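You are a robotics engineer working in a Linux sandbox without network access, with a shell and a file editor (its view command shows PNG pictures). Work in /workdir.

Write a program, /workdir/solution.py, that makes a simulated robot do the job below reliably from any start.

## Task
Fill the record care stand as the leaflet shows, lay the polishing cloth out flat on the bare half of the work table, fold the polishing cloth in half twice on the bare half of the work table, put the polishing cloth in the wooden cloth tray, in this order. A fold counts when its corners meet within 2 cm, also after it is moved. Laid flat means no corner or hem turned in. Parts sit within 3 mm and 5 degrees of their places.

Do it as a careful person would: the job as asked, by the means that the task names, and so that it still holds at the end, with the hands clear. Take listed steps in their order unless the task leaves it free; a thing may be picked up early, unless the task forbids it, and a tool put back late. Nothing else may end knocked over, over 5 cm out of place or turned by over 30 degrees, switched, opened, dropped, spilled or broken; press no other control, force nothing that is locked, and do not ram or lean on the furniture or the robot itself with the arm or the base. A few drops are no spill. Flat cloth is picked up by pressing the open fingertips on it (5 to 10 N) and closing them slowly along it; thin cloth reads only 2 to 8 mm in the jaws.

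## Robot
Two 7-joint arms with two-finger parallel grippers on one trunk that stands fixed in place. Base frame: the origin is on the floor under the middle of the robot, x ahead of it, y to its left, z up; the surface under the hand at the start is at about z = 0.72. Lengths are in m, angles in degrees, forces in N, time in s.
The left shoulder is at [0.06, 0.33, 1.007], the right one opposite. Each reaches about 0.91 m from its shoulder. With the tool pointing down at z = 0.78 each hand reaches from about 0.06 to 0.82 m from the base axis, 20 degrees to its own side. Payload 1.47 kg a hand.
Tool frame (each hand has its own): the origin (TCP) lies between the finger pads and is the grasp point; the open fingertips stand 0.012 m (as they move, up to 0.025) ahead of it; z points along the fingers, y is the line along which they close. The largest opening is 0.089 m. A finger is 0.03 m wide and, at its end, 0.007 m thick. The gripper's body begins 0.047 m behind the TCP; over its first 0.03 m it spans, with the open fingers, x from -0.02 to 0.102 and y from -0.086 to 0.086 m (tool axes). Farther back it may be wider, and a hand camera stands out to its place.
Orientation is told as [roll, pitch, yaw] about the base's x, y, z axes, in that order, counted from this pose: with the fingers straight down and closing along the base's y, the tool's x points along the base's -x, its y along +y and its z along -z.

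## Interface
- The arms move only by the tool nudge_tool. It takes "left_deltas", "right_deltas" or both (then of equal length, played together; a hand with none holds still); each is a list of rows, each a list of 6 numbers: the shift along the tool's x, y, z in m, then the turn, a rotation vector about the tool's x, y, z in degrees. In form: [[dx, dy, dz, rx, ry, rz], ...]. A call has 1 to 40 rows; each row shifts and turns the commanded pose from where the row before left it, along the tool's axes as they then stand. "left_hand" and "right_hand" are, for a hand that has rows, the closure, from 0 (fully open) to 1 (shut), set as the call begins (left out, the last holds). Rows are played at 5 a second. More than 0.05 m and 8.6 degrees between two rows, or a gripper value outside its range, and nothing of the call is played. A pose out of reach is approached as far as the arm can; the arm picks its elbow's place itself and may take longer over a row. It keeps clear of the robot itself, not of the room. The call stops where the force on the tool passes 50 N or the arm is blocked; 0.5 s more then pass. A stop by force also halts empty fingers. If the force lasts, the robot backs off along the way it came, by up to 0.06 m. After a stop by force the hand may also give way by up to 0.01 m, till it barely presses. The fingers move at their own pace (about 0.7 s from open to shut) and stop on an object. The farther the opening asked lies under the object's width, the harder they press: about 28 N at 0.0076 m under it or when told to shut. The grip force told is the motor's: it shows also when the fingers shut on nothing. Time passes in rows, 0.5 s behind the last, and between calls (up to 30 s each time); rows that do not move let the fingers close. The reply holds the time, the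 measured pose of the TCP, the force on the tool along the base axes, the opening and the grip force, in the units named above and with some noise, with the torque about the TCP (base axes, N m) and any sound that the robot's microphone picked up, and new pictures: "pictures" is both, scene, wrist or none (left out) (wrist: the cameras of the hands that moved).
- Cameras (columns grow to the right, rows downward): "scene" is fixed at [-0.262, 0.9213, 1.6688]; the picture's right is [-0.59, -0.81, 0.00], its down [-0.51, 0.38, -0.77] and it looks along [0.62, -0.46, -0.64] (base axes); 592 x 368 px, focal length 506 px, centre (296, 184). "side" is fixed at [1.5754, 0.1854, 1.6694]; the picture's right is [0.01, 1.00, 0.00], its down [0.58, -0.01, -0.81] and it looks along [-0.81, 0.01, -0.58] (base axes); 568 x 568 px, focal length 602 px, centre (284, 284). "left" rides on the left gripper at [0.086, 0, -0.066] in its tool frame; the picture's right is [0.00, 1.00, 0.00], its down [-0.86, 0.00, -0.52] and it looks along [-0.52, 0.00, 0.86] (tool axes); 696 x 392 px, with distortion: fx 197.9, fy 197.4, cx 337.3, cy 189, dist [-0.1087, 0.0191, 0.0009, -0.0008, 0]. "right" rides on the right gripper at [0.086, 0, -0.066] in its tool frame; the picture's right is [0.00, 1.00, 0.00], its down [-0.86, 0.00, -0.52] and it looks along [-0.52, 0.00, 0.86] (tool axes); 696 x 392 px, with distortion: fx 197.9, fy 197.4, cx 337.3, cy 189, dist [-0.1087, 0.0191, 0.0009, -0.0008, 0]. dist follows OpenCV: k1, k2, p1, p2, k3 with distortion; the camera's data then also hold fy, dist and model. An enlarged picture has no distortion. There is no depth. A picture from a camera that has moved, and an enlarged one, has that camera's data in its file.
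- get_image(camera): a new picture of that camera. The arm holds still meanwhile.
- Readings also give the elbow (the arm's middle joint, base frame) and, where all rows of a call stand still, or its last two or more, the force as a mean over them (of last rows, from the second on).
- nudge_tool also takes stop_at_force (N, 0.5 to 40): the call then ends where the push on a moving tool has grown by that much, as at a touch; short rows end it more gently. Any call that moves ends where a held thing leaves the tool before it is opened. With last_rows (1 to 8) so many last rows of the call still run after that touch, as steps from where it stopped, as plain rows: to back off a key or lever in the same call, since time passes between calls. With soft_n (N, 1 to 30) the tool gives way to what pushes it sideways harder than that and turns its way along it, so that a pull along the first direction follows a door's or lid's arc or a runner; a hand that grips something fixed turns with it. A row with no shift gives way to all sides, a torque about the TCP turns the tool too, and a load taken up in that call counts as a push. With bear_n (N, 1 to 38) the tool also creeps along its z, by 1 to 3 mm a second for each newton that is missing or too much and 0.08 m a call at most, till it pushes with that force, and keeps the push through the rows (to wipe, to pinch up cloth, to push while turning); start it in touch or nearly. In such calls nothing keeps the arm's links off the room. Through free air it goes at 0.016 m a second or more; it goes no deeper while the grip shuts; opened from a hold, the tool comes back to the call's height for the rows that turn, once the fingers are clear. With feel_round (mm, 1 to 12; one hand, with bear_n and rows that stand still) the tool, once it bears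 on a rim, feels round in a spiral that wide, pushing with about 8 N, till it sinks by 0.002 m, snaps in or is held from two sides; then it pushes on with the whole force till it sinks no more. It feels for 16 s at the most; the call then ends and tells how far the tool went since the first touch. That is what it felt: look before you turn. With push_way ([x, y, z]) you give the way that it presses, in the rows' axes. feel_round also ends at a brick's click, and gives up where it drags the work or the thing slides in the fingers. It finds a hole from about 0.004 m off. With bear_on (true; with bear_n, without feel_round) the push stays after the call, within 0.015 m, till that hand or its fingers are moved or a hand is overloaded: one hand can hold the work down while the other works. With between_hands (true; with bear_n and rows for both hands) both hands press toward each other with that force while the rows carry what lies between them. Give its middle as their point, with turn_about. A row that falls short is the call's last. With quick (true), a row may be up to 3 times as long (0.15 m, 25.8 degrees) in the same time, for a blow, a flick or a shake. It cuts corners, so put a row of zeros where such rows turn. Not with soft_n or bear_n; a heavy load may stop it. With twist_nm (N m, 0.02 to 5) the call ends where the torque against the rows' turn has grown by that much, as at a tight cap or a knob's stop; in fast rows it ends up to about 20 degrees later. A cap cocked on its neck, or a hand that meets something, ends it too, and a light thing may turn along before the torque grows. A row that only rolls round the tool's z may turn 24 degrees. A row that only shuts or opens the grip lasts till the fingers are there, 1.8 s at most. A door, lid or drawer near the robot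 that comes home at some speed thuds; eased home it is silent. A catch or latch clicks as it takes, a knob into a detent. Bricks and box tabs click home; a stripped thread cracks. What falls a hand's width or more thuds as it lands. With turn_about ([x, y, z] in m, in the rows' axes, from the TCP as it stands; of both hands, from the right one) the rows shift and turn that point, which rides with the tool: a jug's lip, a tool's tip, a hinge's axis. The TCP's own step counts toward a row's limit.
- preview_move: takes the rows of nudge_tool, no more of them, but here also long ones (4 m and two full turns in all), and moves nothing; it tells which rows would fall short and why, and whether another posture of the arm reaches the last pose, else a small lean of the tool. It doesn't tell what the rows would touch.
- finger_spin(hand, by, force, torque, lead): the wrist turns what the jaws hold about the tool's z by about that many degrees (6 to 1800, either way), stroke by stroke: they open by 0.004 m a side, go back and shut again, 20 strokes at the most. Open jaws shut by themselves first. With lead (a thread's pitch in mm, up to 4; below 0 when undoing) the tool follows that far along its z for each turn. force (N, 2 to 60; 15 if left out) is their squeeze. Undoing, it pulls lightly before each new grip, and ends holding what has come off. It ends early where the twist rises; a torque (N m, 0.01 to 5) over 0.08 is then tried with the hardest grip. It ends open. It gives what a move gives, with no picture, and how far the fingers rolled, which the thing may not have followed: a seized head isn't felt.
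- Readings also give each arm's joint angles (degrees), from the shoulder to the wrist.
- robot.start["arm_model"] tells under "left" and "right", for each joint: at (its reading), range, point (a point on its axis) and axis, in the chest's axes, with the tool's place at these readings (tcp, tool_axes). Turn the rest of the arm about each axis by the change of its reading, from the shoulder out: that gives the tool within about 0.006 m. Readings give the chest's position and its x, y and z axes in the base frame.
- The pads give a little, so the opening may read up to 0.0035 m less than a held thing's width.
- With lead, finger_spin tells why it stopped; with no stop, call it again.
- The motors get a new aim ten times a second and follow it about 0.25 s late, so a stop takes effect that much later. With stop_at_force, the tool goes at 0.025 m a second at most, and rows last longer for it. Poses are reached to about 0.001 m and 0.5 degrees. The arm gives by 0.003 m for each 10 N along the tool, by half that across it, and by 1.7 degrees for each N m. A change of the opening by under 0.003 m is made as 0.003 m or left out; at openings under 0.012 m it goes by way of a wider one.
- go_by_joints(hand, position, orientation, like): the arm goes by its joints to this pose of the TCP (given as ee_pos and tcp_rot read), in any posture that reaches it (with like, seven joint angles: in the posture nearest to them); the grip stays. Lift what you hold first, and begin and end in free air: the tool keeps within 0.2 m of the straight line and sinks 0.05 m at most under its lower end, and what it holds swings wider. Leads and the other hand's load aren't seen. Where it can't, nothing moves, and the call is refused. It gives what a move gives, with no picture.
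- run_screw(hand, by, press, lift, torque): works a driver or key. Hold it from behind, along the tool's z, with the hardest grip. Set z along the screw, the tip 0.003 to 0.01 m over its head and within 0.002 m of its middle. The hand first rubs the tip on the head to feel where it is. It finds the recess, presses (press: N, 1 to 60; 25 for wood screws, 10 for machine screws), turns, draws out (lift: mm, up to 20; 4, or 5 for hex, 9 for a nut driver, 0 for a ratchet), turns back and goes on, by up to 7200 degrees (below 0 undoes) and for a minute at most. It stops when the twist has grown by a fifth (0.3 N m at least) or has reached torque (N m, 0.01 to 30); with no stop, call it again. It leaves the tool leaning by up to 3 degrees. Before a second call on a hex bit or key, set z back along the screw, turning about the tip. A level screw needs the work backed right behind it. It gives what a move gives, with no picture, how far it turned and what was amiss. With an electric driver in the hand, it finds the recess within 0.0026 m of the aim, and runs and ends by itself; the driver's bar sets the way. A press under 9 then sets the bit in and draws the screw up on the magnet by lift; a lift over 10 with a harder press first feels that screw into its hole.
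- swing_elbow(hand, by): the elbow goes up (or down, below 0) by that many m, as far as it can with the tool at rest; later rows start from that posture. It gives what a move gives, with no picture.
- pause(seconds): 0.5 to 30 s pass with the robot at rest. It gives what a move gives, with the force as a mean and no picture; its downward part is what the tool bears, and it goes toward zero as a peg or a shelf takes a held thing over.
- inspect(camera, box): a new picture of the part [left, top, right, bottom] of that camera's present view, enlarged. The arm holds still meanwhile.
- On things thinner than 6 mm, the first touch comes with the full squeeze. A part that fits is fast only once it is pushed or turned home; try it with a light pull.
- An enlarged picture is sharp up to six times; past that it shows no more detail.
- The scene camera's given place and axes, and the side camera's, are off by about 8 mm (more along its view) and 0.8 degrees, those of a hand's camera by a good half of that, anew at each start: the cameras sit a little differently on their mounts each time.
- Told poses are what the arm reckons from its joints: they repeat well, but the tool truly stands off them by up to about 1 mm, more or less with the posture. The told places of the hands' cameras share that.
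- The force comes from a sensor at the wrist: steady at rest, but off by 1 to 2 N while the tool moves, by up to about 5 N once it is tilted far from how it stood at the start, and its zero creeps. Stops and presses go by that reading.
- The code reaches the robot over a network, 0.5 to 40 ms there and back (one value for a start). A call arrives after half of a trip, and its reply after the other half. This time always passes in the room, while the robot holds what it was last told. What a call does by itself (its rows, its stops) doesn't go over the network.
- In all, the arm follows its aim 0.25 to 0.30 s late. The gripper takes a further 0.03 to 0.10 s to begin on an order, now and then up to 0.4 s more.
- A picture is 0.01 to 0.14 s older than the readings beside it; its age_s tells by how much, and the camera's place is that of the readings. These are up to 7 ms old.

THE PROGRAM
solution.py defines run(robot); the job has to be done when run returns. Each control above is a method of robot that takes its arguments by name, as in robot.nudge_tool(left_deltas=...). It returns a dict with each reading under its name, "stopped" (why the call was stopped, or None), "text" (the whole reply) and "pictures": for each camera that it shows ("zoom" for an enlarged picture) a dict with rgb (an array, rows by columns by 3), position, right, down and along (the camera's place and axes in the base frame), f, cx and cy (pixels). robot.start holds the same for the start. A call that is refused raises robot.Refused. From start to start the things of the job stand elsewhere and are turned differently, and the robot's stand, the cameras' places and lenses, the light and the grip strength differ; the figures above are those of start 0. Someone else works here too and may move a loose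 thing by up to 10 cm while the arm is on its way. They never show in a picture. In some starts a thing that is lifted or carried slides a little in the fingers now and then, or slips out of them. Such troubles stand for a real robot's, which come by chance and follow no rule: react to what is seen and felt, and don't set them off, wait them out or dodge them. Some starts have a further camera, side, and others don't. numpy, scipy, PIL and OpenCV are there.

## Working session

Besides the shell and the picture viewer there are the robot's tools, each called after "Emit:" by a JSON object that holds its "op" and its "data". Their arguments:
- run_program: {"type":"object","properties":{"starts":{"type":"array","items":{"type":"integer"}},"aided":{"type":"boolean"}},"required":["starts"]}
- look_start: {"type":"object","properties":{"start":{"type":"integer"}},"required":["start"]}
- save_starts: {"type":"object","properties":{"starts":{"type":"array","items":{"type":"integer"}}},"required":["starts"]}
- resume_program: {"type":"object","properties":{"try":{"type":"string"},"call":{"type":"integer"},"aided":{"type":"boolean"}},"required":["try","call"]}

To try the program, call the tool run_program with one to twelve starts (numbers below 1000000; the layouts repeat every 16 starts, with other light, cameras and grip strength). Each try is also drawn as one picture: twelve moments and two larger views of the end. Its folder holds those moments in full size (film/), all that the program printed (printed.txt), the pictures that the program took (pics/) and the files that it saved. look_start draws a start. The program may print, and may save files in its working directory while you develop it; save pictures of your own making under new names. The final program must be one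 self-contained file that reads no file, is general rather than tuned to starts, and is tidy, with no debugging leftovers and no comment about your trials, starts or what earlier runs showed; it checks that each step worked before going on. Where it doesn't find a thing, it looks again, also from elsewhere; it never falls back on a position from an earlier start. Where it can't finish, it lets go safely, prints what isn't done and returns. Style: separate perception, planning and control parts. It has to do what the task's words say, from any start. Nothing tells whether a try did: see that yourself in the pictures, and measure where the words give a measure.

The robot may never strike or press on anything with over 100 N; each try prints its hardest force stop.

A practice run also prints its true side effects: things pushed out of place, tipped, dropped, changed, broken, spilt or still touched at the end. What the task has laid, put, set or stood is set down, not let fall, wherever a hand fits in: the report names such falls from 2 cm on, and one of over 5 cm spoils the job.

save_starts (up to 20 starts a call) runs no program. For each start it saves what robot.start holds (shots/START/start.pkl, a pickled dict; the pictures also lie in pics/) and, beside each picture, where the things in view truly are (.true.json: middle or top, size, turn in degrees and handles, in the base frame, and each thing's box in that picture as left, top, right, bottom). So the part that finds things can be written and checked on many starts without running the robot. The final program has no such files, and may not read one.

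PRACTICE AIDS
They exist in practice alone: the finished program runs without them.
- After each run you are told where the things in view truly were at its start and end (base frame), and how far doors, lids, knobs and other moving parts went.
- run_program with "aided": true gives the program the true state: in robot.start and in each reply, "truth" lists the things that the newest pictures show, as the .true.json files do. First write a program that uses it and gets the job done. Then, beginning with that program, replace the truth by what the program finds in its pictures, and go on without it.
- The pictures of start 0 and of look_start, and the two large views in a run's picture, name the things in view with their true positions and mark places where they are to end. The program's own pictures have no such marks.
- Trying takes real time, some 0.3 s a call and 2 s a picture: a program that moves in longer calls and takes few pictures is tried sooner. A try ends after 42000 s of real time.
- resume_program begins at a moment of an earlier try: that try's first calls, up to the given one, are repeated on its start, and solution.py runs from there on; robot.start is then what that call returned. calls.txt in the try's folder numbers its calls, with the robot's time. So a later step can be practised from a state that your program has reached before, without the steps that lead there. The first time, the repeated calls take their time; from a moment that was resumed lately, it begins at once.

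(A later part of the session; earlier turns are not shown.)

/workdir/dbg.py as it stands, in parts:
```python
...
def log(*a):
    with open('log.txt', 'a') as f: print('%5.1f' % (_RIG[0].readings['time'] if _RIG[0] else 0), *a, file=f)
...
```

Emit:
{"op": "run_program", "data": {"starts": [1,2,4,6,7,8,11,13], "aided": true}}

```text
start 1: the program ran to its end; ended at 321 s after 166 calls; force stops 0; side effects: none; picture: runs/013_start1/film.png
truly, at the start (base frame, m): record wash bottle middle [0.63, 0.465, 0.8], turned -90.0 degrees; stylus fluid vial middle [0.55, 0.285, 0.78], turned -90.0 degrees; record weight middle [0.625, 0.38, 0.766], turned -90.0 degrees; single adaptor middle [0.548, 0.346, 0.754], turned -90.0 degrees; velvet record brush middle [0.547, 0.446, 0.763], turned -86.0 degrees; bubble level middle [0.62, 0.295, 0.757], turned -90.0 degrees; polishing cloth middle [0.654, 0.084, 0.742], its own corners [[0.674, 0.063, 0.721], [0.736, 0.018, 0.725], [0.65, 0.124, 0.721], [0.548, 0.106, 0.721]], 21% lying open; bare half of the work table top [0.75, 0.31, 0.72], turned -90.0 degrees; tray top [0.616, -0.298, 0.725], turned -94.0 degrees; cream care board middle [0.665, 0.38, 0.734], turned -90.0 degrees; record care stand middle [0.75, 0.38, 0.76], turned -90.0 degrees; wooden cloth tray middle [0.616, -0.298, 0.731], turned -94.0 degrees
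truly, at the end (base frame, m): record wash bottle middle [0.778, 0.46, 0.808], turned -90.0 degrees; stylus fluid vial middle [0.778, 0.407, 0.788], turned -90.0 degrees; record weight middle [0.772, 0.307, 0.774], turned -90.0 degrees; single adaptor middle [0.722, 0.355, 0.762], turned -90.0 degrees; velvet record brush middle [0.719, 0.436, 0.771], turned -88.0 degrees; bubble level middle [0.719, 0.299, 0.765], turned -90.0 degrees; polishing cloth middle [0.654, 0.084, 0.742], its own corners [[0.674, 0.063, 0.721], [0.736, 0.018, 0.725], [0.65, 0.124, 0.721], [0.548, 0.106, 0.721]], 21% lying open; bare half of the work table top [0.75, 0.31, 0.72], turned -90.0 degrees; tray top [0.616, -0.298, 0.725], turned -94.0 degrees; cream care board middle [0.665, 0.38, 0.734], turned -90.0 degrees; wooden cloth tray middle [0.616, -0.298, 0.731], turned -94.0 degrees; record care stand middle [0.75, 0.38, 0.76], turned -89.0 degrees
n.py", line 1121, in fill
    self.see_to(part)
    ~~~~~~~~~~~^^^^^^
  File "solution.py", line 1142, in see_to
    raise Unfinished(trouble)
<run_path>.Unfinished: the bubble level isn't to be seen

start 2: the program ran to its end; ended at 396 s after 198 calls; force stops 0; side effects: none; picture: runs/013_start2/film.png
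truly, at the start (base frame, m): record wash bottle middle [0.58, 0.515, 0.8], turned -90.0 degrees; stylus fluid vial middle [0.5, 0.335, 0.78], turned -90.0 degrees; record weight middle [0.575, 0.43, 0.766], turned -90.0 degrees; single adaptor middle [0.498, 0.396, 0.754], turned -90.0 degrees; velvet record brush middle [0.497, 0.496, 0.763], turned -86.0 degrees; bubble level middle [0.57, 0.345, 0.757], turned -90.0 degrees; polishing cloth middle [0.604, 0.134, 0.742], its own corners [[0.624, 0.113, 0.721], [0.686, 0.068, 0.725], [0.6, 0.174, 0.721], [0.499, 0.156, 0.721]], 21% lying open; bare half of the work table top [0.7, 0.36, 0.72], turned -90.0 degrees; tray top [0.553, -0.254, 0.725], turned -89.0 degrees; cream care board middle [0.615, 0.43, 0.734], turned -90.0 degrees; wooden cloth tray middle [0.553, -0.254, 0.731], turned -89.0 degrees; record care stand middle [0.7, 0.43, 0.76], turned -90.0 degrees
truly, at the end (base frame, m): record wash bottle middle [0.728, 0.507, 0.808], turned -91.0 degrees; stylus fluid vial middle [0.727, 0.454, 0.788], turned -91.0 degrees; record weight middle [0.718, 0.355, 0.774], turned -87.0 degrees; single adaptor middle [0.669, 0.403, 0.762], turned -90.0 degrees; velvet record brush middle [0.667, 0.484, 0.771], turned -91.0 degrees; bubble level middle [0.664, 0.347, 0.765], turned -89.0 degrees; polishing cloth middle [0.604, 0.134, 0.742], its own corners [[0.624, 0.113, 0.721], [0.686, 0.068, 0.725], [0.6, 0.174, 0.721], [0.499, 0.156, 0.721]], 21% lying open; bare half of the work table top [0.7, 0.36, 0.72], turned -90.0 degrees; tray top [0.553, -0.254, 0.725], turned -89.0 degrees; wooden cloth tray middle [0.553, -0.254, 0.731], turned -89.0 degrees; cream care board middle [0.615, 0.43, 0.734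], turned -90.0 degrees; record care stand middle [0.697, 0.427, 0.76], turned -91.0 degrees
n.py", line 1121, in fill
    self.see_to(part)
    ~~~~~~~~~~~^^^^^^
  File "solution.py", line 1142, in see_to
    raise Unfinished(trouble)
<run_path>.Unfinished: the bubble level isn't to be seen

start 4: the program ran to its end; ended at 313 s after 166 calls; force stops 0; side effects: none; picture: runs/013_start4/film.png
truly, at the start (base frame, m): record wash bottle middle [0.58, 0.465, 0.8], turned -90.0 degrees; stylus fluid vial middle [0.5, 0.285, 0.78], turned -90.0 degrees; record weight middle [0.575, 0.38, 0.766], turned -90.0 degrees; single adaptor middle [0.498, 0.346, 0.754], turned -90.0 degrees; velvet record brush middle [0.497, 0.446, 0.763], turned -86.0 degrees; bubble level middle [0.57, 0.295, 0.757], turned -90.0 degrees; polishing cloth middle [0.604, 0.084, 0.742], its own corners [[0.624, 0.063, 0.721], [0.686, 0.018, 0.725], [0.6, 0.124, 0.721], [0.498, 0.106, 0.721]], 21% lying open; bare half of the work table top [0.7, 0.31, 0.72], turned -90.0 degrees; tray top [0.576, -0.257, 0.725], turned -91.0 degrees; cream care board middle [0.615, 0.38, 0.734], turned -90.0 degrees; record care stand middle [0.7, 0.38, 0.76], turned -90.0 degrees
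truly, at the end (base frame, m): record wash bottle middle [0.728, 0.46, 0.808], turned -94.0 degrees; stylus fluid vial middle [0.729, 0.408, 0.788], turned -90.0 degrees; record weight middle [0.722, 0.308, 0.774], turned -91.0 degrees; single adaptor middle [0.672, 0.356, 0.762], turned -89.0 degrees; velvet record brush middle [0.668, 0.437, 0.771], turned -90.0 degrees; bubble level middle [0.669, 0.299, 0.765], turned -90.0 degrees; polishing cloth middle [0.604, 0.084, 0.742], its own corners [[0.624, 0.063, 0.721], [0.686, 0.018, 0.725], [0.6, 0.124, 0.721], [0.498, 0.106, 0.721]], 21% lying open; bare half of the work table top [0.7, 0.31, 0.72], turned -90.0 degrees; tray top [0.576, -0.257, 0.725], turned -91.0 degrees; wooden cloth tray middle [0.576, -0.257, 0.731], turned -91.0 degrees; cream care board middle [0.615, 0.38, 0.734], turned -90.0 degrees; record care stand middle [0.7, 0.38, 0.76], turned -90.0 degrees
n.py", line 1121, in fill
    self.see_to(part)
    ~~~~~~~~~~~^^^^^^
  File "solution.py", line 1142, in see_to
    raise Unfinished(trouble)
<run_path>.Unfinished: the bubble level isn't to be seen

start 6: the program ran to its end; ended at 311 s after 169 calls; force stops 0; side effects: none; picture: runs/013_start6/film.png
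truly, at the start (base frame, m): record wash bottle middle [0.63, 0.565, 0.8], turned -90.0 degrees; stylus fluid vial middle [0.55, 0.385, 0.78], turned -90.0 degrees; record weight middle [0.625, 0.48, 0.766], turned -90.0 degrees; single adaptor middle [0.548, 0.446, 0.754], turned -90.0 degrees; velvet record brush middle [0.547, 0.546, 0.763], turned -86.0 degrees; bubble level middle [0.62, 0.395, 0.757], turned -90.0 degrees; polishing cloth middle [0.654, 0.185, 0.742], its own corners [[0.674, 0.163, 0.721], [0.736, 0.118, 0.725], [0.65, 0.224, 0.721], [0.548, 0.206, 0.721]], 21% lying open; bare half of the work table top [0.75, 0.41, 0.72], turned -90.0 degrees; tray top [0.607, -0.22, 0.725], turned -86.0 degrees; wooden cloth tray middle [0.607, -0.22, 0.731], turned -86.0 degrees; cream care board middle [0.665, 0.48, 0.734], turned -90.0 degrees
truly, at the end (base frame, m): record wash bottle middle [0.778, 0.56, 0.808], turned -91.0 degrees; stylus fluid vial middle [0.779, 0.509, 0.788], turned -90.0 degrees; record weight middle [0.773, 0.408, 0.774], turned -89.0 degrees; single adaptor middle [0.722, 0.456, 0.762], turned -90.0 degrees; velvet record brush middle [0.719, 0.536, 0.771], turned -88.0 degrees; bubble level middle [0.719, 0.399, 0.765], turned -89.0 degrees; polishing cloth middle [0.654, 0.185, 0.742], its own corners [[0.674, 0.163, 0.721], [0.736, 0.118, 0.725], [0.65, 0.224, 0.721], [0.548, 0.206, 0.721]], 21% lying open; bare half of the work table top [0.75, 0.41, 0.72], turned -90.0 degrees; tray top [0.607, -0.22, 0.725], turned -86.0 degrees; wooden cloth tray middle [0.607, -0.22, 0.731], turned -86.0 degrees; cream care board middle [0.665, 0.48, 0.734], turned -90.0 degrees; record care stand middle [0.75, 0.48, 0.76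], turned -90.0 degrees
n.py", line 1121, in fill
    self.see_to(part)
    ~~~~~~~~~~~^^^^^^
  File "solution.py", line 1142, in see_to
    raise Unfinished(trouble)
<run_path>.Unfinished: the bubble level isn't to be seen

start 7: the program ran to its end; ended at 154 s after 73 calls; force stops 0; side effects: none; picture: runs/013_start7/film.png
truly, at the start (base frame, m): record wash bottle middle [0.63, 0.515, 0.8], turned -90.0 degrees; stylus fluid vial middle [0.55, 0.335, 0.78], turned -90.0 degrees; record weight middle [0.625, 0.43, 0.766], turned -90.0 degrees; single adaptor middle [0.548, 0.396, 0.754], turned -90.0 degrees; velvet record brush middle [0.547, 0.496, 0.763], turned -86.0 degrees; bubble level middle [0.62, 0.345, 0.757], turned -90.0 degrees; polishing cloth middle [0.654, 0.134, 0.742], its own corners [[0.674, 0.113, 0.721], [0.736, 0.068, 0.725], [0.65, 0.174, 0.721], [0.549, 0.156, 0.721]], 21% lying open; bare half of the work table top [0.75, 0.36, 0.72], turned -90.0 degrees; tray top [0.622, -0.26, 0.725], turned -89.0 degrees; cream care board middle [0.665, 0.43, 0.734], turned -90.0 degrees
truly, at the end (base frame, m): record wash bottle middle [0.779, 0.513, 0.808], turned -87.0 degrees; stylus fluid vial middle [0.55, 0.335, 0.78], turned -90.0 degrees; record weight middle [0.625, 0.43, 0.766], turned -90.0 degrees; single adaptor middle [0.548, 0.396, 0.754], turned -90.0 degrees; velvet record brush middle [0.547, 0.496, 0.763], turned -86.0 degrees; bubble level middle [0.62, 0.345, 0.757], turned -90.0 degrees; polishing cloth middle [0.654, 0.134, 0.742], its own corners [[0.674, 0.113, 0.721], [0.736, 0.068, 0.725], [0.65, 0.174, 0.721], [0.549, 0.156, 0.721]], 21% lying open; bare half of the work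 table top [0.75, 0.36, 0.72], turned -90.0 degrees; tray top [0.622, -0.26, 0.725], turned -89.0 degrees; cream care board middle [0.665, 0.43, 0.734], turned -90.0 degrees; record care stand middle [0.75, 0.433, 0.76], turned -90.0 degrees; wooden cloth tray middle [0.622, -0.26, 0.731], turned -89.0 degrees; leaflet middle [0.979, 0.239, 0.853], turned -101.0 degrees
, **k)
             ~^^^^^^^^^^^^^^^
  File "solution.py", line 948, in find_stand
    raise Unfinished("the record care stand wasn't found")
<run_path>.Unfinished: the record care stand wasn't found

start 8: the program ran to its end; ended at 311 s after 165 calls; force stops 0; side effects: none; picture: runs/013_start8/film.png
truly, at the start (base frame, m): record wash bottle middle [0.53, 0.565, 0.8], turned -90.0 degrees; stylus fluid vial middle [0.45, 0.385, 0.78], turned -90.0 degrees; record weight middle [0.525, 0.48, 0.766], turned -90.0 degrees; single adaptor middle [0.448, 0.446, 0.754], turned -90.0 degrees; velvet record brush middle [0.447, 0.546, 0.763], turned -86.0 degrees; bubble level middle [0.52, 0.395, 0.757], turned -90.0 degrees; polishing cloth middle [0.554, 0.185, 0.742], its own corners [[0.574, 0.163, 0.721], [0.636, 0.118, 0.725], [0.55, 0.224, 0.721], [0.448, 0.206, 0.721]], 21% lying open; bare half of the work table top [0.65, 0.41, 0.72], turned -90.0 degrees; tray top [0.509, -0.18, 0.725], turned -92.0 degrees; wooden cloth tray middle [0.509, -0.18, 0.731], turned -92.0 degrees; cream care board middle [0.565, 0.48, 0.734], turned -90.0 degrees
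truly, at the end (base frame, m): record wash bottle middle [0.678, 0.56, 0.808], turned -90.0 degrees; stylus fluid vial middle [0.678, 0.508, 0.788], turned -90.0 degrees; record weight middle [0.672, 0.408, 0.774], turned -90.0 degrees; single adaptor middle [0.622, 0.456, 0.762], turned -91.0 degrees; velvet record brush middle [0.619, 0.536, 0.771], turned -89.0 degrees; bubble level middle [0.618, 0.4, 0.765], turned -90.0 degrees; polishing cloth middle [0.554, 0.185, 0.742], its own corners [[0.574, 0.163, 0.721], [0.636, 0.118, 0.725], [0.55, 0.224, 0.721], [0.448, 0.206, 0.721]], 21% lying open; bare half of the work table top [0.65, 0.41, 0.72], turned -90.0 degrees; tray top [0.509, -0.18, 0.725], turned -92.0 degrees; wooden cloth tray middle [0.509, -0.18, 0.731], turned -92.0 degrees; cream care board middle [0.565, 0.48, 0.734], turned -90.0 degrees; record care stand middle [0.65, 0.48, 0.76], turned -90.0 degrees
n.py", line 1121, in fill
    self.see_to(part)
    ~~~~~~~~~~~^^^^^^
  File "solution.py", line 1142, in see_to
    raise Unfinished(trouble)
<run_path>.Unfinished: the bubble level isn't to be seen

start 11: the program ran to its end; ended at 338 s after 174 calls; force stops 0; side effects: none; picture: runs/013_start11/film.png
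truly, at the start (base frame, m): record wash bottle middle [0.63, 0.515, 0.8], turned -90.0 degrees; stylus fluid vial middle [0.55, 0.335, 0.78], turned -90.0 degrees; record weight middle [0.625, 0.43, 0.766], turned -90.0 degrees; single adaptor middle [0.548, 0.396, 0.754], turned -90.0 degrees; velvet record brush middle [0.547, 0.496, 0.763], turned -86.0 degrees; bubble level middle [0.62, 0.345, 0.757], turned -90.0 degrees; polishing cloth middle [0.654, 0.134, 0.742], its own corners [[0.674, 0.113, 0.721], [0.736, 0.068, 0.725], [0.65, 0.174, 0.721], [0.549, 0.156, 0.721]], 21% lying open; bare half of the work table top [0.75, 0.36, 0.72], turned -90.0 degrees; tray top [0.605, -0.218, 0.725], turned -92.0 degrees; wooden cloth tray middle [0.605, -0.218, 0.731], turned -92.0 degrees; cream care board middle [0.665, 0.43, 0.734], turned -90.0 degrees; record care stand middle [0.75, 0.43, 0.76], turned -90.0 degrees
truly, at the end (base frame, m): record wash bottle middle [0.779, 0.51, 0.808], turned -90.0 degrees; stylus fluid vial middle [0.778, 0.457, 0.788], turned -90.0 degrees; record weight middle [0.772, 0.358, 0.774], turned -90.0 degrees; single adaptor middle [0.722, 0.406, 0.762], turned -90.0 degrees; velvet record brush middle [0.72, 0.486, 0.771], turned -90.0 degrees; bubble level middle [0.718, 0.35, 0.765], turned -91.0 degrees; polishing cloth middle [0.654, 0.134, 0.742], its own corners [[0.674, 0.113, 0.721], [0.736, 0.068, 0.725], [0.65, 0.174, 0.721], [0.549, 0.156, 0.721]], 21% lying open; bare half of the work table top [0.75, 0.36, 0.72], turned -90.0 degrees; tray top [0.605, -0.218, 0.725], turned -92.0 degrees; cream care board middle [0.665, 0.43, 0.734], turned -90.0 degrees; wooden cloth tray middle [0.605, -0.218, 0.731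], turned -92.0 degrees; record care stand middle [0.75, 0.43, 0.76], turned -90.0 degrees
n.py", line 1121, in fill
    self.see_to(part)
    ~~~~~~~~~~~^^^^^^
  File "solution.py", line 1142, in see_to
    raise Unfinished(trouble)
<run_path>.Unfinished: the bubble level isn't to be seen

start 13: the program ran to its end; ended at 316 s after 172 calls; force stops 0; side effects: none; picture: runs/013_start13/film.png
truly, at the start (base frame, m): record wash bottle middle [0.48, 0.465, 0.8], turned -90.0 degrees; stylus fluid vial middle [0.4, 0.285, 0.78], turned -90.0 degrees; record weight middle [0.475, 0.38, 0.766], turned -90.0 degrees; single adaptor middle [0.398, 0.346, 0.754], turned -90.0 degrees; velvet record brush middle [0.397, 0.446, 0.763], turned -86.0 degrees; bubble level middle [0.47, 0.295, 0.757], turned -90.0 degrees; polishing cloth middle [0.504, 0.085, 0.742], its own corners [[0.524, 0.063, 0.721], [0.586, 0.018, 0.725], [0.5, 0.124, 0.721], [0.398, 0.106, 0.721]], 21% lying open; bare half of the work table top [0.6, 0.31, 0.72], turned -90.0 degrees; tray top [0.458, -0.29, 0.725], turned -88.0 degrees; cream care board middle [0.515, 0.38, 0.734], turned -90.0 degrees; record care stand middle [0.6, 0.38, 0.76], turned -90.0 degrees; wooden cloth tray middle [0.458, -0.29, 0.731], turned -88.0 degrees; leaflet middle [0.802, 0.227, 0.853], turned -94.0 degrees
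truly, at the end (base frame, m): record wash bottle middle [0.629, 0.46, 0.808], turned -90.0 degrees; stylus fluid vial middle [0.627, 0.408, 0.788], turned -90.0 degrees; record weight middle [0.622, 0.309, 0.774], turned -90.0 degrees; single adaptor middle [0.572, 0.356, 0.762], turned -90.0 degrees; velvet record brush middle [0.57, 0.436, 0.771], turned -90.0 degrees; bubble level middle [0.568, 0.299, 0.765], turned -92.0 degrees; polishing cloth middle [0.504, 0.085, 0.742], its own corners [[0.524, 0.063, 0.721], [0.586, 0.018, 0.725], [0.5, 0.124, 0.721], [0.398, 0.106, 0.721]], 21% lying open; bare half of the work table top [0.6, 0.31, 0.72], turned -90.0 degrees; tray top [0.458, -0.29, 0.725], turned -88.0 degrees; wooden cloth tray middle [0.458, -0.29, 0.731], turned -88.0 degrees; cream care board middle [0.515, 0.38, 0.734], turned -90.0 degrees; record care stand middle [0.6, 0.38, 0.76], turned -90.0 degrees
n.py", line 1121, in fill
    self.see_to(part)
    ~~~~~~~~~~~^^^^^^
  File "solution.py", line 1142, in see_to
    raise Unfinished(trouble)
<run_path>.Unfinished: the bubble level isn't to be seen
```

```bash
cd /workdir
grep -E "SETBACK|done|feel" runs/013_start*/log.txt | grep -v "level isn't to be seen" | cut -c10-230; echo; sed -n '/> put_in record wash/,$p' runs/013_start7/log.txt | cut -c1-190 | head -60
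```

```text
start1/log.txt:146.8 #72 nudge 4 {'bear_n': 6, 'feel_round': 3} l [719.9 414.3 800.4] [ 0.7 -6.8 92. ] gap 28.0 g28 F[-1.  -0.2  1.7] STOP stopped in row 4 (left hand): it sank and bears again, or is
start1/log.txt:172.9 #85 nudge 4 {'bear_n': 6, 'feel_round': 3} l [720.1 299.6 790.5] [ 0.  -4.5 11.6] gap 29.6 g28 F[0.1 0.  1.1] STOP stopped in row 4 (left hand): it sank and bears again, or is
start1/log.txt:320.6 done real 914
start11/log.txt: 84.1 < SETBACK pick the record weight isn't where it was
start11/log.txt: 84.1 < SETBACK put_in the record weight isn't where it was
start11/log.txt:127.8 #55 nudge 4 {'bear_n': 6, 'feel_round': 3} l [772.4 356.6 800.5] [ 2.3 -5.2 47.4] gap 31.6 g28 F[-1.2  1.9  2. ] 
start11/log.txt:170.6 #81 nudge 4 {'bear_n': 6, 'feel_round': 3} l [719.8 462.3 799.4] [ 0.2 -3.5 90.2] gap 28.1 g28 F[0.1 1.3 0.4] STOP stopped in row 4 (left hand): it sank and bears again, or is
start11/log.txt:338.4 done real 871
start13/log.txt:142.2 < SETBACK pick the bubble level isn't where it was
start13/log.txt:142.2 < SETBACK put_in the bubble level isn't where it was
start13/log.txt:315.5 done real 837
start2/log.txt:106.1 #47 nudge 4 {'bear_n': 6, 'feel_round': 3} l [719.9 353.9 800.8] [ 4.  -1.1 47.5] gap 31.3 g28 F[1.7 7.1 1.7] 
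start2/log.txt:129.8 #61 nudge 4 {'bear_n': 6, 'feel_round': 3} l [719.3 356.6 800.5] [-2.1  0.9 47.8] gap 30.7 g28 F[ 0.6 -0.1 -1.5] STOP stopped in row 4 (left hand): it sank and bears again, or is
start2/log.txt:152.2 #74 nudge 4 {'bear_n': 6, 'feel_round': 3} l [670.7 403.6 782.7] [ 0.   0.  96.5] gap 37.7 g28 F[-0.4 -0.2  1.6] STOP stopped in row 4 (left hand): it sank and bears again, or is
start2/log.txt:187.6 #87 nudge 4 {'bear_n': 6, 'feel_round': 3} l [667.4 458.7 799.6] [-0.4 -7.  89.7] gap 28.1 g28 F[3.5 3.4 4.5] 
start2/log.txt:230.2 #113 nudge 4 {'bear_n': 6, 'feel_round': 3} l [667.8 460.6 799.1] [ 0.3 -4.2 89.4] gap 28.1 g28 F[0.8 0.5 1.4] STOP stopped in row 4 (left hand): it sank and bears again, or is
start2/log.txt:257.2 #128 nudge 4 {'bear_n': 6, 'feel_round': 3} l [662.7 345.5 790.4] [   0.3    8.3 -173. ] gap 29.6 g28 F[-0.1  0.3  1.9] STOP stopped in row 4 (left hand): it sank and bears again, or is
start2/log.txt:298.6 #144 nudge 4 {'bear_n': 6, 'feel_round': 3} l [656.5 343.  792. ] [ -1.5 -24.5  26.7] gap 29.6 g28 F[-0.9  1.   7.4] 
start2/log.txt:312.5 < SETBACK put_in the stand isn't where it was
start2/log.txt:396.5 done real 1268
start4/log.txt:101.7 #47 nudge 4 {'bear_n': 6, 'feel_round': 3} l [721.6 307.4 800.4] [-1. -2. 42.] gap 31.1 g28 F[ 0.4 -0.5 -0.8] STOP stopped in row 4 (left hand): it sank and bears again, or is
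start4/log.txt:146.2 #73 nudge 4 {'bear_n': 6, 'feel_round': 3} l [667.8 413.1 799.9] [-0.6 -3.9 90.4] gap 28.1 g28 F[0.6 0.1 0.4] STOP stopped in row 4 (left hand): it sank and bears again, or is
start4/log.txt:313.1 done real 817
start6/log.txt: 95.6 #50 nudge 4 {'bear_n': 6, 'feel_round': 3} l [772.4 406.5 801.7] [ 2.2 -5.  54. ] gap 31.5 g23 F[-0.3  0.5 -2. ] STOP stopped in row 4 (left hand): it sank and bears again, or is
start6/log.txt:138.9 #76 nudge 4 {'bear_n': 6, 'feel_round': 3} l [720.2 513.1 799.6] [ 1.1 -3.3 91.8] gap 28.1 g23 F[-1.1  0.8  1.2] STOP stopped in row 4 (left hand): it sank and bears again, or is
start6/log.txt:311.4 done real 854
start7/log.txt: 69.2 #23 nudge 4 {'bear_n': 6, 'feel_round': 3} l [777.2 513.8 830. ] [ 0.6 -6.2 31.2] gap 34.3 g26 F[-1.3  0.6  5.7] 
start7/log.txt: 78.6 #28 nudge 4 {'bear_n': 6, 'feel_round': 3} l [778.3 511.  830.2] [ 2.3 -6.5 30.7] gap 34.3 g27 F[-0.3  0.1  0.5] STOP stopped in row 4 (left hand): it sank and bears again, or is
start7/log.txt:154.3 done real 442
start8/log.txt:128.8 #71 nudge 4 {'bear_n': 6, 'feel_round': 3} l [619.9 511.9 799.3] [ 1.  -4.4 90.8] gap 28.0 g27 F[-0.2  1.3  1.6] STOP stopped in row 4 (left hand): it sank and bears again, or is
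start8/log.txt:164.3 #84 nudge 4 {'bear_n': 6, 'feel_round': 3} l [617.3 400.2 788.2] [-0.6 -4.5 25.4] gap 29.5 g28 F[-2.9 -0.1  5.4] 
start8/log.txt:310.8 done real 924

 20.5 > put_in record wash bottle
 20.5 > pick record wash bottle
 39.2 #14 nudge 12 {'left_hand': 0.44} l [626.8 514.9 898.2] [ 0.4 -7.9 30. ] gap 49.9 g0 F[-0.2 -0.2  0.2] 
 39.2 #15 look left
 39.2   recheck (array([ 0.4, -0.3,  0. ]), array([-0.5,  0.4,  0.5]))
 43.5 #16 nudge 12 {'stop_at_force': 4} l [627.  513.1 819. ] [ 0.  -7.8 30.6] gap 49.9 g0 F[-0.2 -0.1  0. ] 
 45.1 #17 nudge 4 {'left_hand': 0.73} l [627.  513.2 819.2] [ 0.  -7.8 30.6] gap 34.3 g27 F[-0.6  0.3  0.7] 
 45.1 #18 look left
 48.1 #19 nudge 12  l [772.3 508.  857.7] [-0.1 -8.1 30.6] gap 34.3 g27 F[-0.2 -0.2 -0.6] 
 48.1 #20 look left
 48.1   slide [ 3.9 -1.3 -1.8] [ 0.2 -2.   0. ] ev 0.50
 48.1   aim: seat shift [ 0.7 -0.6  0. ] ev 0.90
 48.1 > insert
 49.7 #21 nudge 5  l [778.9 511.3 845.3] [ 0.9 -6.  30.6] gap 34.3 g26 F[-0.2  0.1 -0.7] 
 52.1 #22 nudge 12 {'stop_at_force': 3} l [778.7 511.6 831.8] [ 0.9 -6.  30.5] gap 34.3 g26 F[-0.4 -0.1  0.4] STOP stopped in row 10 (left hand): the force on the tool changed
 69.2 #23 nudge 4 {'bear_n': 6, 'feel_round': 3} l [777.2 513.8 830. ] [ 0.6 -6.2 31.2] gap 34.3 g26 F[-1.3  0.6  5.7] 
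 69.2     time: 69.2 left_ee_pos: [0.7772, 0.5138, 0.83] left_tcp_rot: [0.6, -6.2, 31.2] left_wrist_force: [-1.3, 0.6, 5.7] left_mean force: [-0.75, -0.55, 5.03] left_wrist_torque: [-0.06, 0
 71.0 #24 nudge 6  l [778.3 511.3 853. ] [ 0.8 -5.6 30.8] gap 34.3 g27 F[-0.1  0.1 -0.9] 
 71.0 #25 look left
 71.0   slide [-3.1  0.   2.7] [-0.1 -0.7  0. ] ev 0.66
 71.0   aim: seat shift [ 1.2 -0.8  0. ] ev 0.57
 71.0 > insert
 72.0 #26 nudge 2  l [777.  509.1 848.2] [ 1.3 -5.7 30.7] gap 34.3 g27 F[ 0.  -0.1 -0.7] 
 73.5 #27 nudge 12 {'stop_at_force': 3} l [777.5 509.4 846.3] [ 1.2 -5.7 30.7] gap 34.3 g27 F[0.1 0.2 0.8] STOP stopped in row 5 (left hand): the force on the tool changed 
 78.6 #28 nudge 4 {'bear_n': 6, 'feel_round': 3} l [778.3 511.  830.2] [ 2.3 -6.5 30.7] gap 34.3 g27 F[-0.3  0.1  0.5] STOP stopped in row 4 (left hand): it sank and bears again, or is
 78.6     time: 78.6 left_ee_pos: [0.7783, 0.511, 0.8302] left_tcp_rot: [2.3, -6.5, 30.7] left_wrist_force: [-0.3, 0.1, 0.5] left_mean force: [-0.33, 0.23, 2.97] left_wrist_torque: [0.04, -0
 79.9 #29 nudge 3 {'left_hand': 0.53} l [778.3 511.  830.3] [ 2.3 -6.5 30.7] gap 41.6 g0 F[-0.2  0.1  0.1] 
 81.4 #30 nudge 9  l [776.3 510.5 884.2] [ 2.2 -6.8 30.7] gap 41.6 g0 F[-0.5  0.   0. ] 
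 81.4 #31 look left
 81.4   recheck (array([-0.1,  1.8,  0. ]), array([-2.3, -0.3,  0.5]))
 81.4 > find_part stylus fluid vial
 84.4 #32 nudge 12 {'left_hand': 0.0} l [ 635.5  369.7 1007.4] [ -0.1 -13.8  89. ] gap 88.9 g0 F[0.1 0.  0. ] 
 84.4 #33 look left
 88.2 #34 nudge 16 {'left_hand': 0.0} l [599.6 525.  974.4] [ -0.1  14.9 166.6] gap 88.9 g0 F[-0.3 -0.3 -0.2] 
 88.2 #35 look left
 88.2   search False
 93.5 #36 nudge 20 {'left_hand': 0.0} l [519.3 623.7 988.5] [ 0.2 11.4 50.3] gap 88.9 g0 F[-0.4 -0.3  0. ] 
 93.5 #37 look left
 93.5   search (array([ 1.4, -1.1,  0. ]), 0.53)
 93.5 > find_stand
 96.5 #38 nudge 11 {'left_hand': 0.0} l [ 419.   419.8 1087.6] [ -0.1 -15.1  36.1] gap 88.9 g0 F[ 0.1 -0.1  0. ] 
 96.5 #39 look left
 96.5 #40 look left
 99.2 #41 nudge 9 {'left_hand': 0.0} l [ 586.8  350.4 1036.2] [  0.1 -19.2  26.4] gap 88.9 g0 F[ 0.   0.  -0.1] 
 99.2 #42 look left
102.1 #43 nudge 12 {'left_hand': 0.0} l [519.3 629.4 986.3] [ 0.1 11.9 50.5] gap 88.9 g0 F[ 0.  -0.4  0. ] 
102.1 #44 look left
106.7 #45 nudge 20 {'left_hand': 0.0} l [601.  530.2 974.1] [ -0.1  15.1 167.3] gap 88.9 g0 F[-0.2  0.   0. ] 
106.7 #46 look left
110.4 #47 nudge 16 {'left_hand': 0.0} l [ 635.1  374.4 1007.1] [ -0.1 -14.   89.3] gap 88.9 g0 F[ 0.   0.3 -0.2] 
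110.4 #48 look left
115.8 #49 nudge 13 {'left_hand': 0.0} l [ 418.7  623.4 1075.3] [-0.2 -7.2 51.3] gap 88.9 g0 F[-0.2 -0.1 -0.2] 
115.8 #50 look left
115.8 #51 look left
120.6 #52 nudge 15 {'left_hand': 0.0} l [ 447.8  198.3 1087.4] [  0.1 -14.5  29.2] gap 88.9 g0 F[0.1 0.1 0.1] 
120.6 #53 look left
120.6 #54 look left
123.4 #55 nudge 10 {'left_hand': 0.0} l [ 587.6  351.9 1036.5] [  0.  -19.2  26.8] gap 88.9 g0 F[ 0.  -0.1 -0.1] 
123.4 #56 look left
126.4 #57 nudge 12 {'left_hand': 0.0} l [520.5 629.8 988.6] [ 0.  11.5 50.5] gap 88.9 g0 F[-0.2  0.  -0.1] 
```

```bash
cd /workdir && grep -hE "slide" runs/013_start{1,2,4,6,8,11,13}/log.txt | cut -c9-70 | paste - - - | column -t -s$'\t'; sed -n '/> put_in bubble/,$p' runs/013_start8/log.txt | grep -v nudge | cut -c1-150 | head -30
```

```text
131.8 > put_in bubble level
131.8 > pick bubble level
137.3 #76 look left
137.3   recheck (array([0.9, 1.1, 0. ]), array([ 0.2,  0.3, -0.1]))
141.4 #79 look left
143.9 #81 look left
143.9   slide [ 0.2  0.  -0.8] [ 0.4 -0.   0. ] ev 0.99
143.9   aim: seat shift [-1.2  0.8  0. ] ev 0.22
143.9 > insert
164.3     time: 164.3 left_ee_pos: [0.6173, 0.4002, 0.7882] left_tcp_rot: [-0.6, -4.5, 25.4] left_wrist_force: [-2.9, -0.1, 5.4] left_mean force: [-0.
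168.3 #87 look left
168.3   recheck (array([0.9, 1.8, 0. ]), array([-0.2,  0.2, -0.1]))
171.2 #89 look left
174.4 #91 look left
174.4   search False
174.4   search (array([ 0.2, -0.1,  0. ]), 0.9)
174.4   search (array([-0.6, -0.3,  0. ]), 0.74)
174.4   search (array([-0.3, -0.6,  0.3]), 0.92)
174.4   search (array([-1. , -1.7, -0.2]), 0.75)
174.4   search False
174.4 > find_part record wash bottle
177.2 #93 look left
181.1 #95 look left
181.1   search (array([-0.7,  0.1,  0.5]), 0.98)
181.1 > find_part bubble level
184.9 #97 look left
188.8 #99 look left
188.8   search False
193.9 #101 look left
193.9   search Falsebash: column: command not found
```

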